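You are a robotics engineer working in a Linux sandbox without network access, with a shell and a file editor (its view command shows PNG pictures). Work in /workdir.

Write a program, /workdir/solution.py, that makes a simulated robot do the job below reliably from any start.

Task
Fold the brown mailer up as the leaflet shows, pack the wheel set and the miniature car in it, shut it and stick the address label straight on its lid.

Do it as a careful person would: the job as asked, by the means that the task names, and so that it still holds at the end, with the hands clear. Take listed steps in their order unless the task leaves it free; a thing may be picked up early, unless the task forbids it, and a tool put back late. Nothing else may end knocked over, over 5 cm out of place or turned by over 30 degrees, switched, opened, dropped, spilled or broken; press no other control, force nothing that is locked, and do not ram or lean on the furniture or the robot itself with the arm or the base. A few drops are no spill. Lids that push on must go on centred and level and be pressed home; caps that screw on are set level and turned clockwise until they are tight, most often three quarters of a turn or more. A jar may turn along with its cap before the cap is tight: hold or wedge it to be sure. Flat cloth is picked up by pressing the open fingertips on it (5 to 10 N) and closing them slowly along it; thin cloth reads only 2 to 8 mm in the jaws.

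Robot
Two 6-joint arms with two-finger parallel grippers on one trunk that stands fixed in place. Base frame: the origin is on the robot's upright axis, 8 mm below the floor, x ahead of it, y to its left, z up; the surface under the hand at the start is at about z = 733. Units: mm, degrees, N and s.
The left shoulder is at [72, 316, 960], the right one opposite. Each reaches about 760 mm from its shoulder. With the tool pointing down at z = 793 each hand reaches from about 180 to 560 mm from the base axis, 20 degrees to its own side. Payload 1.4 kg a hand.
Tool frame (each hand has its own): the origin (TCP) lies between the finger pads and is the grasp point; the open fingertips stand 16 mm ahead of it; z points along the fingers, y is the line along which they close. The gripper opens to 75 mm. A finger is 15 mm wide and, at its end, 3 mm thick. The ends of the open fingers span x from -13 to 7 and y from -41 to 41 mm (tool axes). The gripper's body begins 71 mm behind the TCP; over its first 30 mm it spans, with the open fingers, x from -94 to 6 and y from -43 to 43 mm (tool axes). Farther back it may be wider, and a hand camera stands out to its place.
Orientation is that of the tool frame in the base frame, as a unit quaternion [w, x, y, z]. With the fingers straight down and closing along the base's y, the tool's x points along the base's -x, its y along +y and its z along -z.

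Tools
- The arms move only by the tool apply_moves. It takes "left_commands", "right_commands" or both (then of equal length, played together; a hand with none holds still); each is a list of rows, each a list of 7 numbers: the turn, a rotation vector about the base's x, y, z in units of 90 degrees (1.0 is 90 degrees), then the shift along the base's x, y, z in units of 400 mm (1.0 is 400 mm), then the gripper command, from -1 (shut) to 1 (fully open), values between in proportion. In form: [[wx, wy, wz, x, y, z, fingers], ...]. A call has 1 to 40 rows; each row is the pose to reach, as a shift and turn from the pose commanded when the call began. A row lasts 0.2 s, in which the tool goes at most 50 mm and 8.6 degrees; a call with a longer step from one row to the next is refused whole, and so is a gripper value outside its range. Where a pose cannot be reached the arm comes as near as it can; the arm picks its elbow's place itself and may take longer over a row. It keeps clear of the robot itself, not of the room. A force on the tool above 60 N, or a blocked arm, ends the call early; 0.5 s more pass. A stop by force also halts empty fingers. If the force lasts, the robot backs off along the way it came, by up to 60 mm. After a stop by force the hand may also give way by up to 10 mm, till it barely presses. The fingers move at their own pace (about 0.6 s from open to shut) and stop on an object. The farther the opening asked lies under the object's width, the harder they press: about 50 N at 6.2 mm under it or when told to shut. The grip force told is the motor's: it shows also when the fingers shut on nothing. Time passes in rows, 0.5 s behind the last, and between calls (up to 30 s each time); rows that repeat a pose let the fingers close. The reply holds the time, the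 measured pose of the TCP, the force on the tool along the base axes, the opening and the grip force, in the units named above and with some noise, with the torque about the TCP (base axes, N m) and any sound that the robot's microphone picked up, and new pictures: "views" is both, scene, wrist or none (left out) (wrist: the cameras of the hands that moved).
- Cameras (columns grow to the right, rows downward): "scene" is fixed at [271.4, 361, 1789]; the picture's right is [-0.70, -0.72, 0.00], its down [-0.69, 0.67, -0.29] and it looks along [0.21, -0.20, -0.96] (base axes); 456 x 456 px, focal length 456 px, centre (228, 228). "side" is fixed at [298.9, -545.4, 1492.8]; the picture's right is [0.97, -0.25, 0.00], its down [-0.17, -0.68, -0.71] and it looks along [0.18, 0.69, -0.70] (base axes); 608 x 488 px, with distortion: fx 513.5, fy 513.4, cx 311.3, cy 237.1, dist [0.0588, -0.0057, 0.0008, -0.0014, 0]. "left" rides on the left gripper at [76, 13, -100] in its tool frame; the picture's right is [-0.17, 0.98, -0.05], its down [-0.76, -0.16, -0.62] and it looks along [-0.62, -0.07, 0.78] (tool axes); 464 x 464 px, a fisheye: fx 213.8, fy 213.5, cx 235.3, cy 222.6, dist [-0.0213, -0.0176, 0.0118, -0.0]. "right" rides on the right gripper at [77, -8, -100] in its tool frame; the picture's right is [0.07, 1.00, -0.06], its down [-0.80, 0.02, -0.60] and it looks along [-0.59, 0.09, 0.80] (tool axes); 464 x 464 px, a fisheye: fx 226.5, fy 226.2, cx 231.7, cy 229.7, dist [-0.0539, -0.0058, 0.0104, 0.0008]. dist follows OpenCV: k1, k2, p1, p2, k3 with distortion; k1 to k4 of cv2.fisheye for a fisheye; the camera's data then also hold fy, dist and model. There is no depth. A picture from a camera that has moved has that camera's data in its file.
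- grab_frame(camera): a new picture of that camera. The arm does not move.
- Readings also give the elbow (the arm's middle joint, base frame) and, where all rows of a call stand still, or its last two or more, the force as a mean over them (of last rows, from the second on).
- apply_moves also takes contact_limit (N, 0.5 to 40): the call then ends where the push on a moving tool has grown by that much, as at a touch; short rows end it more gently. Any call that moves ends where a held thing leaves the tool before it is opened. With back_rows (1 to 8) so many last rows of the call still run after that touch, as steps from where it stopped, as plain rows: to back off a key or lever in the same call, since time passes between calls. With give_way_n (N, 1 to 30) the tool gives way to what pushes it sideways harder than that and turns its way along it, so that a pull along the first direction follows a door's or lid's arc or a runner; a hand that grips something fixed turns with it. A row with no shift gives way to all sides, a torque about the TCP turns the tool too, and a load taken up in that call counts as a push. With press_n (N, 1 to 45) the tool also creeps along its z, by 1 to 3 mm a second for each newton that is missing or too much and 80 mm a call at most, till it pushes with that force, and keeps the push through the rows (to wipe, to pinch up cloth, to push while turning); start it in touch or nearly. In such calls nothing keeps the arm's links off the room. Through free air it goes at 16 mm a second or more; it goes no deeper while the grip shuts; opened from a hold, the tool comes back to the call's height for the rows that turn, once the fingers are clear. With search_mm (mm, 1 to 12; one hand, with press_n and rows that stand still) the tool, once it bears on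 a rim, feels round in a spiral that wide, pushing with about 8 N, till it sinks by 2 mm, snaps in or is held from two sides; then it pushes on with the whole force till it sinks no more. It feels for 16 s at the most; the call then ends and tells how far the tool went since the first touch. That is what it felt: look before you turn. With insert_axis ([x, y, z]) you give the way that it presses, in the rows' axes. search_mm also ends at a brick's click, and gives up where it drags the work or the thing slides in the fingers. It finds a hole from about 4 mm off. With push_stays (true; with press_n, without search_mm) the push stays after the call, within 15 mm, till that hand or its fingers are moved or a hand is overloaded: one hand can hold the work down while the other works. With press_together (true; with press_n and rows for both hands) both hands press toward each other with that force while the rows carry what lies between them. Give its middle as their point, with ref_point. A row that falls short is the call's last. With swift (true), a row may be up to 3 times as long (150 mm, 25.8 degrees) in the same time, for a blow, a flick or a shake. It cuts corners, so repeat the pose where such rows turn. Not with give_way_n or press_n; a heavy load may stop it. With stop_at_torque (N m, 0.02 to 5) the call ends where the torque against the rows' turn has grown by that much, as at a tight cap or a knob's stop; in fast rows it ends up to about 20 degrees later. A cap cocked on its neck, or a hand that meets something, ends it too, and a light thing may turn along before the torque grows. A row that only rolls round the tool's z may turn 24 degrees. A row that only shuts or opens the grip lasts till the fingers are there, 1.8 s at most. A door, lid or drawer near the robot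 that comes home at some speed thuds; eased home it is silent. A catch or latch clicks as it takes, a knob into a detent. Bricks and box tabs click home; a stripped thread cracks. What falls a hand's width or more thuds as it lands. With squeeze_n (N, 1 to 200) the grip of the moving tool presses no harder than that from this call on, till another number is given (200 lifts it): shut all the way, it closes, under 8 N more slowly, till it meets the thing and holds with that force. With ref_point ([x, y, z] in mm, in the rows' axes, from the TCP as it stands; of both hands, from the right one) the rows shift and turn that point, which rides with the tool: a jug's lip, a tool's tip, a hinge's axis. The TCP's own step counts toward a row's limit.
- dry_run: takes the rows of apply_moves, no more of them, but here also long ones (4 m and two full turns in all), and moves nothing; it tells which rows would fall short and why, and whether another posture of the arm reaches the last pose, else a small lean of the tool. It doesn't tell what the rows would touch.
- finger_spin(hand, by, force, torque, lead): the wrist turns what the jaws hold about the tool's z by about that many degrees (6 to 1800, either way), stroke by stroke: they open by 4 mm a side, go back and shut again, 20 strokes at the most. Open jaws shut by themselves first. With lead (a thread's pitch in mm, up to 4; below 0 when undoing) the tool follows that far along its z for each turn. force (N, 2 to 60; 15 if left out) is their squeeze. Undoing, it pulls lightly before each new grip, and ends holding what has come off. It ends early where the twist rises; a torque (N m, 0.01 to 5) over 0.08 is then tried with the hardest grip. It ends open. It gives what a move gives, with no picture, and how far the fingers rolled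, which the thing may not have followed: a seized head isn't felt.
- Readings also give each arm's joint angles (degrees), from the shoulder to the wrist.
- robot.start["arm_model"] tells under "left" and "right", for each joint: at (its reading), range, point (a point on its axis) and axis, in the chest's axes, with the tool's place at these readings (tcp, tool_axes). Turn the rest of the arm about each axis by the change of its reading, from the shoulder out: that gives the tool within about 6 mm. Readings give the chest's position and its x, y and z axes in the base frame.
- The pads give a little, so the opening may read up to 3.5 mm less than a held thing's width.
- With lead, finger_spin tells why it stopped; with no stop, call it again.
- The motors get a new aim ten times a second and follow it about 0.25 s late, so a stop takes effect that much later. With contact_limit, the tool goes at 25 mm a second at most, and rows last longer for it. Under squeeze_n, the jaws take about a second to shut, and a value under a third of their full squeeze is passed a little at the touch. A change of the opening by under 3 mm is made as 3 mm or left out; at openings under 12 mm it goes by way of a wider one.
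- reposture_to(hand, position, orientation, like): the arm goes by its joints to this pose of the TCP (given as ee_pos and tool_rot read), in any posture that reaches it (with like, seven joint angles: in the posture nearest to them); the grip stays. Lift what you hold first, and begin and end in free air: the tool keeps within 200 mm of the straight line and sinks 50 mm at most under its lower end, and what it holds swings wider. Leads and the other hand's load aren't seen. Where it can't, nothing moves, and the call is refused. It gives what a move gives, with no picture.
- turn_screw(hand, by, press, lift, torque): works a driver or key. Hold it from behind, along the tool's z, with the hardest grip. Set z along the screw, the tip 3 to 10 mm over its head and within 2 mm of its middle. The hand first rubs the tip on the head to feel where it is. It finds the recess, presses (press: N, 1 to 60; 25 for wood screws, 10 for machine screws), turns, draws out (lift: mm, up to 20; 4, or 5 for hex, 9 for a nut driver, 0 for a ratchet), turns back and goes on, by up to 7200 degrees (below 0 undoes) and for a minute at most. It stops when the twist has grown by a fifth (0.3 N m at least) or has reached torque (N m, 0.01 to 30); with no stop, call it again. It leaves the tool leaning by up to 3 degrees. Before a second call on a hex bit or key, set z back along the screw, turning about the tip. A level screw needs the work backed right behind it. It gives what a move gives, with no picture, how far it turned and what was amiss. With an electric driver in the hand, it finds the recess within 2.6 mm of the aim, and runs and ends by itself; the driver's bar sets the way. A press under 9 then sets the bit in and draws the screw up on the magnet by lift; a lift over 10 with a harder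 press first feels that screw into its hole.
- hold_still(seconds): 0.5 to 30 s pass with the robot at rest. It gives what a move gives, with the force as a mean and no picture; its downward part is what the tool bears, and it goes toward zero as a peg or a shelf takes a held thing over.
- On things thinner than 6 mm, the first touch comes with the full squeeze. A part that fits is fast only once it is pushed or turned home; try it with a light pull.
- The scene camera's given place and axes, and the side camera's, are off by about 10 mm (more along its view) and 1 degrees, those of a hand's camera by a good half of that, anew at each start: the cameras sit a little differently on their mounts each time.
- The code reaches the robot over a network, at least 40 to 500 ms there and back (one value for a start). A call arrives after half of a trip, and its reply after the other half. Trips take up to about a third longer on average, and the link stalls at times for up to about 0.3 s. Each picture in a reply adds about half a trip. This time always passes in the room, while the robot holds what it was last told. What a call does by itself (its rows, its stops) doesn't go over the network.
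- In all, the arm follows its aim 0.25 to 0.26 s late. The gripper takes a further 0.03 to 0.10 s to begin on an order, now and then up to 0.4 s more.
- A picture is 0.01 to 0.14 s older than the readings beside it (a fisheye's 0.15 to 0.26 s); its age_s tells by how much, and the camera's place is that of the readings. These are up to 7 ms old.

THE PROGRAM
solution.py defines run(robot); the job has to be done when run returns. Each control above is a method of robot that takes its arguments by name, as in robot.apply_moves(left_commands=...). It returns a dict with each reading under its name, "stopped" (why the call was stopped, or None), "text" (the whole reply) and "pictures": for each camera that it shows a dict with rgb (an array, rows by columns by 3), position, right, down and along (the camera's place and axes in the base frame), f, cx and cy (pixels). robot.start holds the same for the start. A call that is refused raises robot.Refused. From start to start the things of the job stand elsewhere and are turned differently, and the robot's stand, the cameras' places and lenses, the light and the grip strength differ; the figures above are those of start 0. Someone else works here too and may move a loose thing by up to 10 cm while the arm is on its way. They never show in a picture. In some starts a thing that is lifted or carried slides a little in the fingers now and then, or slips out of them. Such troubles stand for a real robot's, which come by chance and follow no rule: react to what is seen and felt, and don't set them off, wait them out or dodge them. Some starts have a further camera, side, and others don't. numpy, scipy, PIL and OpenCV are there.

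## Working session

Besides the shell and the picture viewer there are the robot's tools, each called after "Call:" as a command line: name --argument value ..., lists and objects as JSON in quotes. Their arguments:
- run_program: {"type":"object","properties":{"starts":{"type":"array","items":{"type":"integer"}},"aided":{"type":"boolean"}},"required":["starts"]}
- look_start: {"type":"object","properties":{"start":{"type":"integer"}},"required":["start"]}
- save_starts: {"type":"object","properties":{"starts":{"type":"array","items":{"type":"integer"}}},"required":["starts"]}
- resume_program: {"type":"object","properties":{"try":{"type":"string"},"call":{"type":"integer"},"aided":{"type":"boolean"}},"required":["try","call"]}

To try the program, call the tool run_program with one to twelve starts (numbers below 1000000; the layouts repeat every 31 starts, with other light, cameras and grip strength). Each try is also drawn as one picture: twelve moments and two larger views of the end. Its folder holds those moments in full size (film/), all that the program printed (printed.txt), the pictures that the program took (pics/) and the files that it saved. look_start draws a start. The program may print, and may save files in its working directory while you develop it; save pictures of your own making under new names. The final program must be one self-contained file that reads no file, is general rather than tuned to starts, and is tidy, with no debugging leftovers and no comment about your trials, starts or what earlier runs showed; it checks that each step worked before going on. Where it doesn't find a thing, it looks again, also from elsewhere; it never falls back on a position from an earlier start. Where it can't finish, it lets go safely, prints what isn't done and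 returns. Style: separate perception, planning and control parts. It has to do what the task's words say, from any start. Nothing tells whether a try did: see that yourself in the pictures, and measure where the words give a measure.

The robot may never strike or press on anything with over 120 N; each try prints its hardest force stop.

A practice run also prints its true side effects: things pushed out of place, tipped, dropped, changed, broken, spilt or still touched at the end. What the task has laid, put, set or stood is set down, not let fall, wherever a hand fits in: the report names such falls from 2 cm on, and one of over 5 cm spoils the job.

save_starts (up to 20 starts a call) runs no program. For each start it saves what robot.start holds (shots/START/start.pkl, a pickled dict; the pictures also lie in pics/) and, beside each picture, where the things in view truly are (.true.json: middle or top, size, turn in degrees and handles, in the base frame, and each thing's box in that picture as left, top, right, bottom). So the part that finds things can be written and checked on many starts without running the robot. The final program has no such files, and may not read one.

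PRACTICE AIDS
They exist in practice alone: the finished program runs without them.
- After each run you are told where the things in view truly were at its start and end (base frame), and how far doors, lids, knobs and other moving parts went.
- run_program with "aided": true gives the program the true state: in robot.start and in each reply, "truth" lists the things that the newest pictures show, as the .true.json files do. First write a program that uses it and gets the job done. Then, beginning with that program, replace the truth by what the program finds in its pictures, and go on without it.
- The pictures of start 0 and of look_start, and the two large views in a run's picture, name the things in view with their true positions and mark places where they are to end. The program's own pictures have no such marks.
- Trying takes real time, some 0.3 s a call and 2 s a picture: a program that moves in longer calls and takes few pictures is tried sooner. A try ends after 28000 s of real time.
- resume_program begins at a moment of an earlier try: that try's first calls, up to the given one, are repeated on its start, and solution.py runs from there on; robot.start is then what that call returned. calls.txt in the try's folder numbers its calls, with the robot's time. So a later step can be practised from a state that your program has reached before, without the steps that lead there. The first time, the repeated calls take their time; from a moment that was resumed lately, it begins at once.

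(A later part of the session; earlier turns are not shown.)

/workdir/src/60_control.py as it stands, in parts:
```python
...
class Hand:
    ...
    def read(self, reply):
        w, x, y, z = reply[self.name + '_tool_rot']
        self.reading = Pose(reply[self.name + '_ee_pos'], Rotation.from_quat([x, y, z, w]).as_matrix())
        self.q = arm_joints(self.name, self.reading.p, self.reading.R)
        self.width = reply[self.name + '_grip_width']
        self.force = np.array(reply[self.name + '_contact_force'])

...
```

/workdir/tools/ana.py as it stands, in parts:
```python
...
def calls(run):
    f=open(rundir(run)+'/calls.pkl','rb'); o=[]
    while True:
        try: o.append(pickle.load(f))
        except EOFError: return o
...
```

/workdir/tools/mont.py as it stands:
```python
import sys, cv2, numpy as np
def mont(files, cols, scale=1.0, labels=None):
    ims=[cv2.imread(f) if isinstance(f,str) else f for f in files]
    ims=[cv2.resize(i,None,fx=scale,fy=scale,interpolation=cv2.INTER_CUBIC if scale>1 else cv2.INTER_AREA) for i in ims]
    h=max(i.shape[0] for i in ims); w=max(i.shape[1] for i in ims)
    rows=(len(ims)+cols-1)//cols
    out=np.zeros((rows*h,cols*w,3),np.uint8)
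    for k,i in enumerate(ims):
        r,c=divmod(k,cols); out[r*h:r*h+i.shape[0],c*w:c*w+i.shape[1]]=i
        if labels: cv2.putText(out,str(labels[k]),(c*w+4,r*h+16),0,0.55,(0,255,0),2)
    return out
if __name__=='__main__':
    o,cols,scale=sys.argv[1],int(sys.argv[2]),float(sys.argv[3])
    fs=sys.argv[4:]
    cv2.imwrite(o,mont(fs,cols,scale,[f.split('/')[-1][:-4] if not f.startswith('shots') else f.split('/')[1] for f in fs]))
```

```bash
cd /workdir && cat src/30_mailer.py src/35_things.py exp/g.py o.sh
```

```text
# =====================================================================================================
# Models: the mailer
#
# Its frame lies on the table under the middle of its floor: u along its length, v toward the lid, w up.
# =====================================================================================================

CARD = 3.0
HALF_LENGTH, HALF_DEPTH, HEIGHT = 88.3, 53.5, 64.7
EAR_HINGE, WING_HINGE, TOP_HINGE, INNER_HINGE, INNER_EDGE = 85.0, 77.0, 151.4, 158.1, 220.0
LID_HINGE, FLAP_HINGE, FLAP_EDGE = 116.7, 220.3, 276.0
END = {LEFT: -1, RIGHT: 1}


class Panel:
    """A flat piece of the blank, hinged to its parent along a crease across `outward`, that far from the middle."""

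    def __init__(self, parent, outward, crease, outline):
        self.parent, self.axis, self.pivot = parent, np.cross(outward, Z), crease * outward + CARD / 2 * Z
        corners = np.c_[np.array(outline, float), np.full(len(outline), CARD / 2)]
        if np.cross(corners, np.roll(corners, -1, axis=0))[:, 2].sum() < 0:
            corners = corners[::-1]
        self.rim, self.marks, self.tangents = trace(corners)
        self.sides = ConvexHull(corners[:, :2]).equations

    def fold(self, angle):
        rotation = turn(angle * self.axis)
        return Pose(self.pivot - rotation @ self.pivot, rotation)

    def hides(self, points, eye):
        """Which points, given in the frame of the flat panel, it hides from an eye."""
        depth, height = points[:, 2] - CARD / 2, eye[2] - CARD / 2
        crossing = points + (eye - points) * (depth / (depth - height + 1e-9))[:, None]
        return (depth * np.sign(height) < -1) & np.all(crossing[:, :2] @ self.sides[:, :2].T + self.sides[:, 2] < 2, axis=1)


def trace(corners, spacing=5.0):
    """A closed outline in short pieces; and points along its longer sides, with their directions."""
    rim, marks, tangents = [], [], []
    for start, end in zip(corners, np.roll(corners, -1, axis=0)):
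        length, along = np.linalg.norm(end - start), unit(end - start)
        rim += list(np.linspace(start, end, 1 + int(length / 15), endpoint=False))
        for distance in np.linspace(3, length - 3, int(length / spacing)) if length >= 10 else ():
            marks.append(start + distance * along)
            tangents.append(along)
    return np.array(rim), np.array(marks), np.array(tangents)


def cut_panels():
    def whole(half):
        return half + [(-u, v) for u, v in half[::-1]]

    flap_corner = [(50.5 + 22 * cos(a), 254 + 22 * sin(a)) for a in range(0, 91, 18)]
    panels = {
        'floor': Panel(None, X, 0, whole([(HALF_LENGTH, -HALF_DEPTH), (HALF_LENGTH, HALF_DEPTH)])),
        'front': Panel('floor', -Y, HALF_DEPTH,
                       whole([(4, -107.5), (10, -116.6), (EAR_HINGE, -116.6), (EAR_HINGE, -HALF_DEPTH)])),
        'back': Panel('floor', Y, HALF_DEPTH, whole([(EAR_HINGE, HALF_DEPTH), (EAR_HINGE, LID_HINGE)])),
        'lid': Panel('back', Y, LID_HINGE, whole([(WING_HINGE, LID_HINGE), (WING_HINGE, FLAP_HINGE)])),
        'flap': Panel('lid', Y, FLAP_HINGE, whole([(72.5, FLAP_HINGE)] + flap_corner))}
    ear = [(EAR_HINGE, 56.5), (135, 60), (135, 99), (110, 113), (EAR_HINGE, 114)]
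    wing = [(WING_HINGE, 119.5), (90, 122), (100, 127), (110, 135), (120, 146), (131, 161), (131, 192), (WING_HINGE, 212)]
    inner = [(INNER_HINGE, 50), (INNER_EDGE, 48), (INNER_EDGE, 39), (223.5, 37), (223.5, 19), (INNER_EDGE, 17)]
    for side, end in END.items():
        for name, parent, crease, outline in (
                ('front ear', 'front', EAR_HINGE, [(u, -v) for u, v in ear]),
                ('back ear', 'back', EAR_HINGE, ear),
                ('wing', 'lid', WING_HINGE, wing),
                ('outer', 'floor', HALF_LENGTH, [(HALF_LENGTH, HALF_DEPTH), (TOP_HINGE, HALF_DEPTH)]),
                ('top', side + ' outer', TOP_HINGE, [(TOP_HINGE, 50), (INNER_HINGE, 50)]),
                ('inner', side + ' top', INNER_HINGE, inner)):
            if name in ('outer', 'top', 'inner'):
                outline = outline + [(u, -v) for u, v in outline[::-1]]
            panels[side + ' ' + name] = Panel(parent, end * X, crease, [(end * u, v) for u, v in outline])
    return panels


PANELS = cut_panels()


class Mailer:
    """Where the mailer stands and how far each panel is folded."""

    def __init__(self, pose, angles=None):
        self.pose, self.angles = pose, dict(angles or {})

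    def folded(self, angles):
        return Mailer(self.pose, {**self.angles, **angles})

    @property
    def lid_lean(self):
        """How far the lid leans forward from upright."""
        return self.angles['back'] + self.angles['lid'] - 90

    @cached_property
    def panel_poses(self):
        poses = {None: self.pose}
        for name, panel in PANELS.items():
            angle = self.angles.get(name, 0)
            poses[name] = poses[panel.parent] @ panel.fold(angle) if angle else poses[panel.parent]
        return [(panel, poses[name]) for name, panel in PANELS.items()]

    def rims(self):
        return [pose @ panel.rim for panel, pose in self.panel_poses]

    def edges(self):
        """Points along the panels' edges, the edges' directions, and the step from there to a face of the card."""
        parts = [(pose @ panel.marks, panel.tangents @ pose.R.T, np.tile(CARD / 2 * pose.R[:, 2], (len(panel.marks), 1)))
                 for panel, pose in self.panel_poses]
        return [np.vstack(column) for column in zip(*parts)]

    def hides(self, points, eye):
        return np.any([panel.hides(pose.inverse() @ points, pose.inverse() @ eye) for panel, pose in self.panel_poses], axis=0)


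# =====================================================================================================
# Models: the other things on the table
# =====================================================================================================

WHEEL_SET, CAR = 'wheel set', 'miniature car'
FEEDER_SIZE, LABEL_SIZE, LABEL_ON_FEEDER = vec(120, 118, 75), vec(54, 80), vec(0, -43, 75)
GOODS_HEIGHT, USUAL_TABLE_HEIGHT = 19.0, 727.0


class Block:
    """A box-shaped thing; its pose is that of the middle of its foot."""

    def __init__(self, pose, size):
        self.pose, self.size = pose, np.array(size, float)

    def distance(self, points):
        return box_distance(self.pose.inverse() @ points, self.size * (0.5, 0.5, 1))

    def footprint(self):
        return level_grid(self.pose, *self.size[:2] / 2, self.size[1] / 4).reshape(-1, 3)


class Table:
    """The free part of the table; its origin lies at the near left corner, with x toward the leaflet."""

    def __init__(self, pose, depth, feeder):
        self.pose, self.depth, self.feeder = pose, depth, feeder

    def margin(self, points):
        """How far points lie inside the near and the left edge."""
        local = self.pose.inverse() @ points
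        return np.minimum(local[..., 0], -local[..., 1])

    def clearance(self, points):
        """How far points are from the label feeder and the leaflet."""
        return np.minimum(self.feeder.distance(points), self.depth - (self.pose.inverse() @ points)[..., 0])

LONG={'B':'back','F':'front','lid':'lid','flap':'flap'}
for _n,_s in (('left','l'),('right','r')): LONG.update({_s+'be':_n+' back ear',_s+'fe':_n+' front ear',_s+'O':_n+' outer',_s+'T':_n+' top',_s+'I':_n+' inner',_s+'W':_n+' wing'})
USE_TRUTH=False
class DevJob(Job):
    def __init__(s,robot):
        super().__init__(robot); s.ang={}; s.W=Pose(); s.tb=None; s.nfit=0; s.note()
    def note(s):
        T,a=truth_of(s.robot.moved); s.ang.update(a)
        if 'brown mailer' in T: s.tb=true_box(s.robot.moved); s.tilt=T['brown mailer'].get('tilt',0)
    def play(s,moves,frame=None):
        for m in moves:
            before=dict(s.ang); b=s.tb; super().play([m],frame); s.note(); H=s.arms[m.hand]; R=(frame or s.mailer.pose).R.T
            ch=' '.join('%s=%.0f'%(k,v) for k,v in s.ang.items() if abs(v-before.get(k,0))>=2); e=R@(H.tip.p-H.aim.p)
            if b and (s.tb.gap(b)[0]>3 or s.tb.gap(b)[1]>2 or s.tilt>2): ch+=' moved%s t%d'%(difference(b,s.tb)[[0,1,5]].round().astype(int),s.tilt)
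            t=truth_of(s.robot.moved)[0].get('address label')
            if t and s.verbose and frame and frame.p[2]>s.table_height+50: ch+=' label%s %.0f t%d'%((frame.inverse()@(s.W@t['centre'])).round().astype(int),t['yaw']+s.W.yaw-frame.yaw,t['tilt'])
            if (ch and s.verbose) or 'moved' in ch or np.abs(e).max()>10: print('   #%d %s%s e%s F%s w%.0f'%(s.robot.n,m.hand[0],m.steps[-1].pose.p.round().astype(int),e.round().astype(int),(-R@H.force).round().astype(int),H.width),ch)
    def calibrate(s,v,d):
        P=super().calibrate(v,d); s.note()
        if s.tb: s.W=s.mailer.pose@s.tb.inverse(); print('blank',s.mailer.pose.p,'%.0f'%s.mailer.pose.yaw,'off',(s.mailer.pose.p-s.tb.p),'%.1f'%s.W.yaw)
        if not s.table: s.dump('survey',P,s.mailer)
        return P
    def dump(s,name,P,*more):
        Q=[copy(p) for p in P]
        for p in Q: p.rgb=p.rgb.astype(np.uint8); p.tint=p.light=p.clear=None
        with open(name+'.pkl','wb') as f: _P(f).dump((Q,s.palettes,*more))
    def fit(s,P,expected,ranges):
        s.note(); f=super().fit(P,expected,ranges); true=s.tb and Mailer(s.W@s.tb,{LONG[k]:v for k,v in s.ang.items() if abs(v)>=1 or LONG[k] in expected.angles})
        if true: true.pose.p[2]=s.table_height
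        s.dump('fit_%03d'%s.robot.n,P,expected,ranges,true)
        if not true: print(' #%d fit %.2f'%(s.robot.n,f.agreement()),f.mailer.pose.p[:2],'%.0f'%f.mailer.pose.yaw,*['%s=%.0f'%(k,f.mailer.angles[n]) for k,n in LONG.items() if n in ranges]); return f
        d=difference(true.pose,f.mailer.pose)[[0,1,5]]; off={k:f.mailer.angles.get(n,0) for k,n in LONG.items() if n in ranges and abs(f.mailer.angles[n])>5 or k in truth_of(s.robot.moved)[1] and k[1:]!='T' and abs(f.mailer.angles.get(n,0)-s.ang.get(k,0))>8}
        if off or np.abs(d).max()>2 or f.agreement()<.6: print(' #%d fit %.2f'%(s.robot.n,f.agreement()),d.round().astype(int),*['%s=%.0f(%.0f)'%(k,v,s.ang.get(k,0)) for k,v in off.items()])
        if USE_TRUTH: f=type('F',(),dict(mailer=Mailer(f.mailer.pose if np.abs(d).max()<3 or not expected.angles else true.pose,true.angles),good=True))
        return f
    def locate_good(s,name):
        g=super().locate_good(name); t=truth_of(s.robot.moved)[0].get(name)
        print(' #%d'%s.robot.n,name[:5],g.pose.p[:2].round(),'%.0f'%g.pose.yaw,g.size[:2].round(),*(('err',(g.pose.p-s.W@t['centre'])[:2],'%.0f'%wrap(g.pose.yaw-t['yaw'],180)) if t else ()))
        return g
    def survey(s):
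        super().survey(); t=s.table; print('table',t.pose.p,'%.0f'%t.pose.yaw,t.depth,'feeder',t.feeder.pose.p[:2],'%.0f'%t.feeder.pose.yaw,'stations',*['%d,%d,%.0f:%.0f'%(*p.p[:2],p.yaw,s.loads[n].cost(p,t)) for n,p in s.stations.items()])
LAST=None
VERBOSE=''.split()
HOLDS=lambda: {**{k:v for k,v in globals().items() if k.startswith(('HOLD_','GRIP_')) and isinstance(v,list)},**HOLD_BY_FRONT_WALL}
@harness
def run(robot):
    name,J=restore(robot); J=J or DevJob(robot); names=[f.__name__ for f in Job.STEPS]
    if name: J.hold=HOLDS().get(J.hold_name)
    if name=='survey' or name and 'closing' not in J.stations: J.plan()
    for n in names[names.index(name)+1 if name else 0:]:
        J.verbose=n in VERBOSE; J.do(getattr(type(J),n)); J.hold_name=next((k for k,v in HOLDS().items() if v is J.hold),None); checkpoint(robot,n,J)
        if n==LAST: return
    J.come_clear()
#!/bin/bash
cd /workdir; n=${1:-$(ls -d runs/* | tail -1 | cut -c6-8)}; for d in runs/${n}*; do echo; echo "=== $d"; sed -e 's/^== checkpoint \(.*\) call \([0-9]*\).*/[\1 \2]/' -e '/^calibration/d' -e '/^blank/d' -e 's/File "solution.py", line [0-9]*, in //g' -e 's/  */ /g' $d/out.txt | cut -c1-150 | tail -n ${2:-400}; done
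```

```bash
cd /workdir && cat src/44_track.py src/dev.py tools/tc.py tools/ed.py tools/plan.py; ls tools exp | head -100
```

```text
# =====================================================================================================
# Perception: the mailer as it is being folded
# =====================================================================================================

class View:
    """A picture with what it shows of card, of the ground behind it, and of edges."""

    def __init__(self, picture, palette):
        self.picture = picture
        self.card, self.ground = palette.card_and_ground(picture)
        image = np.dstack([picture.light, 0.3 * cv2.GaussianBlur(np.clip(palette.hues(picture)[0], -0.3, 1), (0, 0), 1.0)])
        self.slopes = np.dstack([cv2.Sobel(image, -1, *order) / 8 for order in ((1, 0), (0, 1))]).astype(np.float32)
        self.open = cv2.dilate(self.card + self.ground, np.ones((5, 5))).astype(np.float32) * picture.clear


class PanelMatches:
    """Points of the panels' edges that aren't hidden, and the clearest edge of the picture near each of them."""

    def __init__(self, view, mailer, radius):
        points, tangents, _ = mailer.edges()
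        self.picture, pixels = view.picture, view.picture.project(points)
        along = view.picture.project(points + tangents) - pixels
        shown = (np.linalg.norm(along, axis=1) > 0.35) & (sample(view.open, pixels) > 0.5) & ~mailer.hides(points, view.picture.pose.p)
        along = unit(along)
        normals, offsets = np.c_[along[:, 1], -along[:, 0]], np.arange(-radius - 1, radius + 1.1, 0.5)
        slopes = sample(view.slopes, pixels[:, None] + normals[:, None] * offsets[:, None])[shown].reshape(-1, len(offsets), 2, 2)
        across, lengthwise = (np.linalg.norm(np.einsum('nd,nkdc->nkc', way[shown], slopes), axis=2) for way in (normals, along))
        peak = (across >= np.roll(across, 1, axis=1)) & (across >= np.roll(across, -1, axis=1)) & (np.abs(offsets) <= radius)
        strength = peak * ramp(across - 2 * lengthwise, 0.002, 0.02) * (1 - (offsets / (radius + 1)) ** 2)
        best = strength.max(axis=1)
        self.shown, self.found = len(best), np.flatnonzero(shown)[best > 0.3]
        self.normals = normals[self.found]
        self.pixels = pixels[self.found] + offsets[strength.argmax(axis=1)[best > 0.3], None] * self.normals
        distinct = np.unique(self.pixels // 5 @ (1000, 1), return_index=True)[1]
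        self.support = best[best > 0.3][distinct].sum() - 0.5 * np.sum(1 - best)

    def misses(self, edges, camera):
        return np.sum((self.picture.project(edges[0][self.found], camera) - self.pixels) * self.normals, axis=1) / 2


class MailerFit:
    """The mailer's pose and the angles of its bent panels, as measured in some pictures."""

    def __init__(self, pictures, palettes, expected, ranges):
        self.views = [View(picture, palettes[picture.hand]) for picture in pictures]
        self.expected = expected
        self.ranges = {**{wall: (66, 96) for wall in ('back', 'front') if expected.angles.get(wall, 0) > 60}, **ranges}
        self.mailer = self.fit(expected)
        if self.agreement() < 0.6:
            self.mailer = max([self.mailer] + [self.fit(start) for start in self.search_poses(expected)], key=self.support)
        self.good = self.agreement() > 0.5

    def agreement(self):
        """The share of the model's edges that the pictures show."""
        matches = [PanelMatches(view, self.mailer, 2) for view in self.views]
        return sum(len(match.found) for match in matches) / max(sum(match.shown for match in matches), 200)

    def cover(self, mailer):
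        rims = mailer.rims()
        return sum(np.sum((view.card - 0.3 * view.ground)[view.picture.silhouette(rims) > 0]) for view in self.views)

    def support(self, mailer):
        return sum(PanelMatches(view, mailer, 3).support for view in self.views)

    def search_poses(self, mailer):
        """For each of several turns, the place where the mailer covers most card."""
        def best_near(middle, reach, step, yaw):
            return max((Mailer(level_pose(*p, yaw), mailer.angles) for p in level_grid(middle.pose, reach, reach, step).reshape(-1, 3)), key=self.cover)

        rough = best_near(mailer, 120, 20, mailer.pose.yaw)
        return [best_near(rough, 24, 8, mailer.pose.yaw + turned) for turned in range(-36, 37, 12)]

    def search_angles(self, mailer):
        for name, (low, high) in self.ranges.items():
            mailer = max((mailer.folded({name: angle}) for angle in range(low, high + 1, 3)),
                         key=lambda trial: self.support(trial) - 0.05 * abs(trial.angles[name] - self.expected.angles[name]))
        return mailer

    def adjust(self, start, stages):
        """Draws the model's edges onto those of the pictures."""
        names = [name for name in start.angles if 'top' not in name]

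        def changed(values):
            return Mailer(start.pose @ level_pose(*values[:2], 0, values[2]), start.angles).folded(
                {name: start.angles[name] + change for name, change in zip(names, values[3:])})

        def misses(values):
            edges = changed(values).edges()
            return np.concatenate([found.misses(edges, found.picture.pose) for found in matches])

        values, spread = np.zeros(3 + len(names)), np.r_[15, 15, 6, np.full(len(names), 6.0)]
        for radius, tolerance in stages:
            matches = [EdgeMatches(view.picture, view.card, view.ground, changed(values), radius) for view in self.views]
            matches += [PanelMatches(view, changed(values), radius) for view in self.views if radius <= 10]
            values, _ = refine(misses, values, spread, tolerance, rounds=2)
        return changed(values)

    def fit(self, start):
        rough = self.adjust(start, ((18, 4), (10, 2), (5, 1)))
        return self.adjust(self.search_angles(Mailer(rough.pose, start.angles)), ((6, 1.5), (3, 0.7)))

# ---- practice harness -------------------------------------------------------------------------------
import pickle, os, sys, time, io, contextlib, traceback
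np.set_printoptions(precision=1, suppress=True, linewidth=220)
SHORT={'back wall':'B','front wall':'F','lid':'lid','tuck flap':'flap'}
for _n,_s in (('left','l'),('right','r')):
    SHORT.update({_n+' back ear':_s+'be',_n+' front ear':_s+'fe',_n+' outer wall':_s+'O',_n+' wall top':_s+'T',_n+' inner wall':_s+'I',_n+' lid wing':_s+'W'})
def truth_of(reply):
    T={t['name']:t for t in reply.get('truth',[])}
    ang={SHORT[n[13:]]:t['now'] for n,t in T.items() if 'now' in t and n[13:] in SHORT}
    return T,ang
def truth_line(reply):
    T,ang=truth_of(reply); m=T.get('brown mailer')
    return ('box %s %.0f t%d '%([int(x) for x in m['centre']],m['yaw'],m.get('tilt',0)) if m else '')+' '.join('%s=%.0f'%(k,ang[k]) for k in SHORT.values() if abs(ang.get(k,0))>=1)
class Tap:
    def __init__(s,robot):
        s._r=robot; s.start=robot.start; s.Refused=robot.Refused; s.n=0; s.last=s.moved=robot.start; s.nmoved=0; s.f=open('calls.pkl','wb'); pickle.dump(('start',{},robot.start),s.f)
    def __getattr__(s,name):
        def call(**kw):
            r=getattr(s._r,name)(**kw); s.n+=1; s.last=r
            if 'left_ee_pos' in r: s.moved=r; s.nmoved=s.n
            pickle.dump((name,kw,r),s.f); s.f.flush()
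            extra=[l for l in r['text'].split('\n') if not l.startswith(('t:','left_','right_','chest','left joints allow','right joints allow','taken','stops so far'))]
            if extra: print('#%d'%s.n,'; '.join(extra)[:110])
            return r
        return call
def harness(body):
    def run(robot):
        with open('out.txt','w',buffering=1) as f, contextlib.redirect_stdout(f):
            try: body(Tap(robot))
            except Exception: print(*[l.strip()[:150] for l in traceback.format_exc(limit=-3,chain=False).split('\n')[1:] if l.strip(' ~^') and not l.startswith('    ')],sep=' | ')
    return run
def offline(arms,run):
    cal=pickle.load(open('/workdir/cal_off.pkl','rb'))
    for h in HANDS:
        x=cal[(run,h)]; arms[h].errors=ArmErrors(h,np.r_[x[:6]+x[18:24]*[0,1,1,0,0,0],x[12:18],-x[24:30],x[30:33],x[42:44],x[6:12]]); arms[h].take_reading_as_aim()
def tool(p,x_dir,lean=(0,0,0)):
    x=unit(x_dir); return Pose(p,turn(lean)@np.array([x,np.cross(-Z,x),-Z]).T)
def true_box(reply):
    T,_=truth_of(reply); m=T['brown mailer']; a=[0];b=[m['centre'][0]+1j*m['centre'][1]]
    for k,v in {'back wall':53.5j,'front wall':-53.5j,'left outer wall':-88.3,'right outer wall':88.3}.items():
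        t=T.get('brown mailer '+k)
        if t: a.append(v); b.append(t['pivot'][0]+1j*t['pivot'][1])
    a=np.array(a);b=np.array(b); yaw=m['yaw']
    if len(a)>2: yaw+=np.clip(wrap(np.degrees(np.angle(((b-b.mean())*np.conj(a-a.mean())).sum()))-yaw),-.5,.5)*.7
    c=(b-a*np.exp(1j*np.radians(yaw))).mean()
    return level_pose(c.real,c.imag,(m['centre'][2]+sum(m['foot_top_z']))/3,yaw)

import glob
def _key(r): return '%.2f_%.1f_%.1f'%(r['t'],r['left_ee_pos'][0],r['right_ee_pos'][1])
class _P(pickle.Pickler):
    def persistent_id(s,o): return 'robot' if isinstance(o,Tap) else ('cls:'+o.__name__ if isinstance(o,type) and globals().get(o.__name__) is o and o.__module__==Pose.__module__ else None)
class _U(pickle.Unpickler):
    def persistent_load(s,i): return s.robot if i=='robot' else globals()[i[4:]]
def checkpoint(robot,name,state):
    with open('ck_%s.pkl'%_key(robot.moved),'wb') as f: _P(f).dump((name,robot.nmoved,state))
    print('== checkpoint',name,'call',robot.nmoved,'t=%.0f'%robot.moved['t'])
def restore(robot):
    if robot.start['t']==0: return None,None
    k=np.array(_key(robot.start).split('_'),float); fs=sorted(glob.glob('/workdir/runs/*/ck_*.pkl'))[::-1]
    d=[np.abs((np.array(os.path.basename(f)[3:-4].split('_'),float)-k)).sum() for f in fs]; f=fs[int(np.argmin(d))]
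    u=_U(open(f,'rb')); u.robot=robot; name,robot.n,state=u.load(); print('resumed',name,f.split('/')[3],'%.2f'%min(d)); robot.nmoved=robot.n
    return name,state
def aimed(p,along,x_dir):
    z=unit(along); x=unit(np.asarray(x_dir,float)-z*(z@np.asarray(x_dir,float))); return Pose(p,np.array([x,np.cross(z,x),z]).T)
class Lab:
    def __init__(s,robot):
        s.robot=robot; s.arms=Arms(robot); s.box=true_box(robot.last); s.z=s.box.p[2]; offline(s.arms,'004_start18' if s.z>725 else '004_start8')
    def see(s):
        if 'brown mailer' not in truth_of(s.robot.moved)[0]: return
        b=true_box(s.robot.moved); s.box=level_pose(b.p[0],b.p[1],s.z,b.yaw); s.ang=truth_of(s.robot.moved)[1]
    def mv(s,h,P,speed=SLOW,tag=None,**k):
        paths=P if h is None else {h:P}; out={}
        for g,P in paths.items():
            P=[p if isinstance(p,Step) else Step(p) for p in P]; out[g]=[Step(s.box@p.pose,p.grip,s.box.R@p.push,p.behind) for p in P]
            lean=max(s.arms[g].errors.within_reach(p.pose).gap(p.pose)[1] for p in out[g])
            if lean>3: print('LEAN',g,tag,'%.0f'%lean)
        r=s.arms.move(out,speed,**k)
        if tag: s.show(tag,*paths)
        return r
    def at(s,h): return s.box.inverse()@s.arms[h].aim
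    def up(s,h,w,grip=None):
        a=s.at(h); s.mv(h,[a,Step(Pose((a.p[0],a.p[1],w),a.R),grip)],BRISK)
    def show(s,tag,*hs):
        b=s.box; print('#%d'%s.robot.n,tag,*['%s %s e%s F%s w%.0f'%(h[0],(b.inverse()@s.arms[h].tip.p).round().astype(int),(b.R.T@(s.arms[h].tip.p-s.arms[h].aim.p)).round().astype(int),(-b.R.T@s.arms[h].force).round().astype(int),s.arms[h].width) for h in hs],truth_line(s.robot.moved))
def stages(*S):
    @harness
    def run(robot):
        name,lab=restore(robot); lab=lab or Lab(robot); names=[f.__name__ for f in S]
        for f in S[names.index(name)+1 if name in names else 0:]:
            lab.see(); f(lab); checkpoint(robot,f.__name__,lab)
    return run
exec(open('/workdir/tools/ana.py').read())
C=calls(sys.argv[1]); a,b=map(int,sys.argv[2:4]); J=job(sys.argv[1]); off=int(os.environ.get('OFF',0)); last=''
for n in range(a,b+1):
    name,kw,r=C[n-off]
    if 'left_ee_pos' not in r: continue
    T,ang=truth_of(r); box=J.W@true_box(r) if 'brown mailer' in T else box; s=''
    for h in HANDS:
        H=J.arms[h]; H.read(r); H.torque*=0
        if h+'_commands' in kw or os.environ.get('BOTH'): s+=' %s%s F%s w%.0f'%(h[0].upper() if h+'_commands' in kw else h[0],(box.inverse()@H.tip.p).round().astype(int),(-box.R.T@H.force).round().astype(int),H.width)
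    t=truth_line(r).split(); print(n,s,*[x for x in t if x not in last]); last=t
def sub(f,a,b,n=1):
    import glob; f=(glob.glob('/workdir/src/'+f+'*') or [f])[0]
    s=open(f).read(); assert a in s,(f,a); open(f,'w').write(s.replace(a,b) if n==0 else s.replace(a,b,n))
def between(f,a,b,new):
    import glob; f=(glob.glob('/workdir/src/'+f+'*') or [f])[0]
    s=open(f).read(); i=s.index(a); j=s.index(b,i+1) if b else len(s); open(f,'w').write(s[:i]+new+s[j:])
exec(open('/workdir/tools/ana.py').read())
Ls=pickle.load(open('/workdir/layouts.pkl','rb'))
for s,t in {16:(307,434,727,-9),0:(178,550,735,12),7:(221,576,720,12),4:(224,448,719,0),26:(205,596,717,14),13:(280,560,731,9),1:(130,600,725,13),15:(230,620,725,10),23:(215,540,725,-1),18:(290,520,725,2),19:(215,450,725,-2)}.items(): Ls[s]['t']=t
old=Pinch.__init__
def ini(s,*a): old(s,*a); s.a=a
Pinch.__init__=ini
def setup(s):
    L=Ls[s]; goods={n:Block(level_pose(*g[0]),g[1]) for n,g in L['goods'].items()}; T=level_pose(*L['t']); T.p[2]=L['b'][2]
    T=T@Pose((0,max(0,*[(T.inverse()@g.pose.p)[1]+70 for g in goods.values()]),0))
    return level_pose(*L['b']),Table(T,465,Block(level_pose(*L['f']),FEEDER_SIZE)),goods
for s in map(int,sys.argv[1:]):
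    b,tb,goods=setup(s); t=time.time(); pin=plan_pinch(ArmErrors(RIGHT),tb.feeder.pose@Pose(LABEL_ON_FEEDER),[level_pose(x, y, b.p[2], yaw) @ LABEL_PLACE for x, y, yaw in ((430, 80, FACING), (460, 140, FACING + 10))]); loads=workloads(pin); S=plan_stations(loads,tb); t1=time.time()
    K=plan_strokes(b,S['long walls'],tb); tips=[(h,c.step(h,p,0).pose) for c,r in K for p in r for h in HANDS]
    print(s,pin.a,*['%.0f'%(loads[n].cost(p,tb)) for n,p in S.items()],'|',[(len(k[1]),int(max(abs(n[1]) for n in k[0].nooks.values()))) for k in K],'room %.0f'%min([tb.clearance(p@FLAT_OUTLINE).min() for k in K for p in k[1]]),
      'res %.0f mar %.0f clr %.0f'%(min(ArmErrors(h).reserves(p).min() for h,p in tips),min(tb.margin(p.p) for h,p in tips),min(tb.clearance(p@np.vstack([gripper_hull(0),CAMERA_HULL])).min() for h,p in tips)),'%.0fs'%(time.time()-t1))
exp:
body.py
e1.py
e10.py
e11.py
e12.py
e13.py
e14.py
e15.py
e16.py
e17.py
e18.py
e19.py
e2.py
e20.py
e21.py
e22.py
e23.py
e24.py
e25.py
e26.py
e27.py
e28.py
e29.py
e3.py
e30.py
e31.py
e32.py
e33.py
e34.py
e4.py
e5.py
e6.py
e7.py
e8.py
e9.py
f1.py
g.py
lib.py
lib2.py
lib3.py
x.py
x1.py

tools:
ana.py
avg.py
bodyfit.py
cal1.py
cal2.py
cal3.py
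cal4.py
common.py
ed.py
flex.py
layouts.py
lint.py
mock.py
mont.py
plan.py
res.py
side.py
sitemap.py
tc.py
tfit.py
tgoods.py
tl.py
ttable.py
vfit.py
```

```bash
cd /workdir && cat tools/ana.py; cat > /tmp/a.py <<'E'
exec(open('/workdir/tools/ana.py').read())
for run in ('077_start0','077_start1'):
    C=calls(run); k=0
    for n,(name,kw,r) in enumerate(C):
        if 'out of reach' in r['text']:
            k+=1
            if k<4: print(run,n,{a:(len(b) if 'commands' in a else b) for a,b in kw.items()},r['stopped'],[l for l in r['text'].split('\n') if not l.startswith(('t:','left_','right_','chest'))])
E
python /tmp/a.py
```

```text
import glob,sys
for _f in sorted(glob.glob('/workdir/src/[0-9]*.py'))+['/workdir/src/dev.py','/workdir/exp/g.py']: exec(compile(open(_f).read(),_f,'exec'))
sys.path.insert(0,'/workdir/tools')
from mont import mont
def rundir(run): return f'/workdir/runs/{run}' if os.path.isdir(f'/workdir/runs/{run}') else sorted(glob.glob(f'/workdir/runs/{run}*'))[-1]
def calls(run):
    f=open(rundir(run)+'/calls.pkl','rb'); o=[]
    while True:
        try: o.append(pickle.load(f))
        except EOFError: return o
def job(run,name=None):
    out=[]
    for f in glob.glob(rundir(run)+'/ck_*.pkl'):
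        u=_U(open(f,'rb')); u.robot=None; out.append(u.load())
    out.sort(key=lambda x:x[1]); return [o for o in out if name in (None,o[0])][-1][2]
def revive(p):
    p.rgb=p.rgb.astype(np.float32); logs=np.log(cv2.GaussianBlur(p.rgb,(0,0),0.9)+4); p.tint,p.light=logs[...,:2]-logs[...,1:],logs.mean(axis=2)
    p.clear=p.field_of_view(getattr(p,'opening',0)); return p
def pic(J,reply,hand):
    H=J.arms[hand]; H.read(reply); H.torque=np.zeros(6); return Picture(reply['pictures'][hand],H)
077_start0 240 {'left_commands': 30} None ["left hand out of reach, approached as far as the arm can: row 10 (row 10: the arm would meet the robot's body; short by 17.0 mm and 3.0 degrees)", "left joints allow a turn about the tool's z of: [140.0, -100.0]"]
077_start0 243 {'left_commands': 7} None ["left hand out of reach, approached as far as the arm can: row 1 (row 1: the arm would meet the robot's body; short by 17.0 mm and 0.0 degrees)", "left joints allow a turn about the tool's z of: [0.0, -100.0]"]
077_start0 246 {'left_commands': 11} None ["left hand out of reach, approached as far as the arm can: row 1 (row 1: the arm would meet the robot's body; short by 39.0 mm and 5.0 degrees)", "left joints allow a turn about the tool's z of: [0.0, -100.0]"]
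077_start1 40 {'left_commands': 8} None ["left hand out of reach, approached as far as the arm can: row 3 (row 3: the arm would meet the robot's body; short by 4.0 mm and 10.0 degrees)", "left joints allow a turn about the tool's z of: [120.0, 0.0]"]
077_start1 122 {'left_commands': 8} None ["left hand out of reach, approached as far as the arm can: row 4 (row 4: the arm would meet the robot's body; short by 5.0 mm and 1.0 degrees)", "left joints allow a turn about the tool's z of: [0.0, -130.0]"]
077_start1 140 {'left_commands': 8} None ["left hand out of reach, approached as far as the arm can: row 4 (row 4: the arm would meet the robot's body; short by 6.0 mm and 1.0 degrees)", "left joints allow a turn about the tool's z of: [0.0, -130.0]"]
```

```bash
cd /workdir && cat src/46_site.py | head -130
```

```text
# =====================================================================================================
# Perception: the table, the label feeder and the goods
# =====================================================================================================

def top_view(pictures, palettes, grid):
    """Tint and light against the table's at the points of a level grid, as most pictures show them; nan where none does."""
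    layers = []
    for picture in pictures:
        palette, pixels = palettes[picture.hand], picture.project(grid)
        layer = sample(np.dstack([picture.tint - palette.table, picture.light - palette.table_light(picture)]), pixels)
        layers.append(np.ma.masked_array(layer, np.repeat(sample(picture.clear, pixels)[..., None] < 0.99, 3, axis=2)))
    return np.ma.median(np.ma.stack(layers), axis=0).filled(np.nan)


def edge_strengths(view):
    """For each row of a top view, how clearly the colour changes across it all along."""
    change = np.linalg.norm(view[4:] + view[3:-1] - view[1:-3] - view[:-4], axis=2) / 2
    strengths = np.nansum(ramp(change, 0.03, 0.18), axis=1) / np.maximum(np.isfinite(change).sum(axis=1), 0.7 * view.shape[1])
    return np.pad(strengths, 2)


def first_edge(strengths, step):
    """Distance to the first clear edge."""
    first = np.argmax(strengths >= 0.7 * strengths.max())
    return step * (first + np.argmax(cv2.blur(strengths[:, None], (1, 3))[first:first + 3]))


def find_table(pictures, palettes, blank, feeder):
    """The near edge, the left edge and the foot of the leaflet are the first long lines round the blank."""
    step, middle, found = 4.0, 170, []
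    grid = level_grid(level_pose(*blank.pose.p, 0), middle * step, middle * step, step)
    view = top_view(pictures, palettes, grid)
    view[(cKDTree(np.vstack(blank.rims())).query(grid, distance_upper_bound=20)[0] < 20) | (grid[..., 0] < BODY[0][1][0])] = np.nan
    for yaw in np.arange(-30, 30.1, 1.0):
        turned = cv2.warpAffine(view, cv2.getRotationMatrix2D((middle, middle), -yaw, 1), view.shape[:2], flags=cv2.INTER_NEAREST)
        edges = [edge_strengths(strip) for strip in (turned[middle:middle - 90:-1, middle - 110:middle + 100],
                                                     turned[middle:middle + 130, middle - 45:middle + 45],
                                                     turned[middle - 20:middle + 60, middle:].swapaxes(0, 1))]
        found.append((sum(cv2.blur(edge[:, None], (1, 3)).max() for edge in edges), yaw, [first_edge(edge, step) for edge in edges]))
    _, yaw, (near, far, left) = max(found)
    return Table(level_pose(*blank.pose.p, yaw) @ Pose((-near, left, 0)), near + far, feeder)


def rectangle(frame, size, half, step):
    """A template that is one inside a rectangle."""
    local = frame.inverse() @ level_grid(Pose(), half, half, step)
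    return np.prod(ramp(np.abs(local[..., :2]) - np.array(size[:2]) / 2, step / 2, -step / 2), axis=2)


def search_feeder(pictures, palettes, near, radius):
    """The feeder, a dark square with the light label over its front edge, and how well that shape fits (1 at best)."""
    step = 4.0
    grid = level_grid(level_pose(near[0], near[1], near[2] + FEEDER_SIZE[2], 0), radius, radius, step)
    view = top_view(pictures, palettes, grid)
    brown = ramp(view[..., :2].sum(axis=2), 0.1, 0.3) * ramp(view[..., 2], -0.1, -0.3)
    dark = np.nan_to_num((2 * ramp(view[..., 2], -0.3, -0.8) - 1) * (1 - brown))

    def template_at(yaw):
        frame = level_pose(0, 0, 0, yaw)
        label = rectangle(frame @ Pose(LABEL_ON_FEEDER), LABEL_SIZE, 112, step)
        return (1 - label) * (2 * rectangle(frame, FEEDER_SIZE, 112, step) - rectangle(frame, FEEDER_SIZE + 20, 112, step)) - 2 * label

    score, cell, yaw = best_match(dark, template_at, range(-165, -14, 3))
    return Block(level_pose(*grid[cell][:2], near[2], yaw), FEEDER_SIZE), score / np.abs(template_at(yaw)).sum()


def fit_label(picture, pose):
    """The label's pose near a guess and in the same plane, and the share of its outline that shows."""
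    corners = np.array([(x, y, 0) for x, y in ((-1, -1), (1, -1), (1, 1), (-1, 1))]) * (*LABEL_SIZE / 2, 0)
    _, outline, tangents = trace(corners)
    paper = cv2.morphologyEx(cv2.GaussianBlur(picture.rgb[..., 2], (0, 0), 0.7), cv2.MORPH_CLOSE, np.ones((5, 5)))

    def across(trial, gap):
        return picture.at(paper, trial @ (outline + gap * np.cross(tangents, Z) * vec(-1, 1)[:, None, None]))

    changes = [vec(6 * x, 6 * y, 0, 0, 0, 6 * yaw) for x, y, yaw in product((-1, 0, 1), repeat=3)]
    for scale in np.repeat((1, 0.5, 0.25, 0.12, 0.06), 2):
        pose = max((nudged(pose, scale * change) for change in changes), key=lambda trial: np.sum((1, -1) @ across(trial, 1 + 6 * scale)))
    inside, outside = across(pose, 2.5)
    return pose, np.mean(outside < 0.7 * inside)


def find_good(name, picture, palette, table, near, radius):
    """The blue wheel set or the red car, if this picture shows it whole within a radius of a point; else None."""
    step = 1.5
    grid = level_grid(level_pose(near[0], near[1], near[2] + 0.7 * GOODS_HEIGHT, 0), radius, radius, step)
    seen = (picture.at(picture.clear, grid) > 0.99) & (table.margin(grid) > -25) & (table.feeder.distance(grid) > 30)
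    tint = picture.at(picture.tint - palette.table, grid)
    bare = seen & (np.abs(tint).max(axis=2) < 0.14)
    colour = seen * good_colour(name, tint - (np.median(tint[bare], axis=0) if bare.any() else 0), palette)
    mask = cv2.morphologyEx(cv2.medianBlur((colour > 0.5).astype(np.uint8), 3), cv2.MORPH_CLOSE, np.ones((9, 9)))
    inner, found = cv2.erode(seen.astype(np.uint8), np.ones((5, 5)), borderValue=0), []
    for outline in cv2.findContours(cv2.medianBlur(mask, 5), cv2.RETR_EXTERNAL, cv2.CHAIN_APPROX_NONE)[0]:
        columns, rows = outline[:, 0].T
        middle, (length, width), yaw = cv2.minAreaRect(grid[rows, columns, :2].astype(np.float32))
        if length < width:
            length, width, yaw = width, length, yaw + 90
        good = Block(level_pose(*middle, near[2], yaw), (length, width, GOODS_HEIGHT))
        if 50 < length < 110 and 16 < width < 75 and inner[rows, columns].all():
            found.append((np.percentile(colour[good.distance(grid) < 0], 75), good))
    strength, good = max(found, key=lambda entry: entry[0], default=(0, None))
    return good if strength > 0.8 else None


def shows_inside(name, picture, palette, mailer):
    """Whether a good's colour shows over the floor of the box."""
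    step = 2.0
    grid = level_grid(mailer.pose.shifted(GOODS_HEIGHT * Z), HALF_LENGTH - 8, HALF_DEPTH, step)
    colour = good_colour(name, picture.at(picture.tint - palette.table, grid), palette)
    print('inside', name, np.sum(colour > 0.8) * step ** 2, np.percentile(colour, (50, 90, 97)))
    return np.sum(colour * picture.at(picture.clear, grid) > 0.8) * step ** 2 > 300


def good_colour(name, tint, palette):
    """How strongly tints, given against the table's, show a good's colour: one is typical, a half is its outline."""
    red, yellow = np.moveaxis(tint, 2, 0)
    if name == WHEEL_SET:
        return np.minimum(-red / 0.12, -(red + yellow) / 0.46)
    return (red - (palette.card - palette.table)[0]) / 0.5
```

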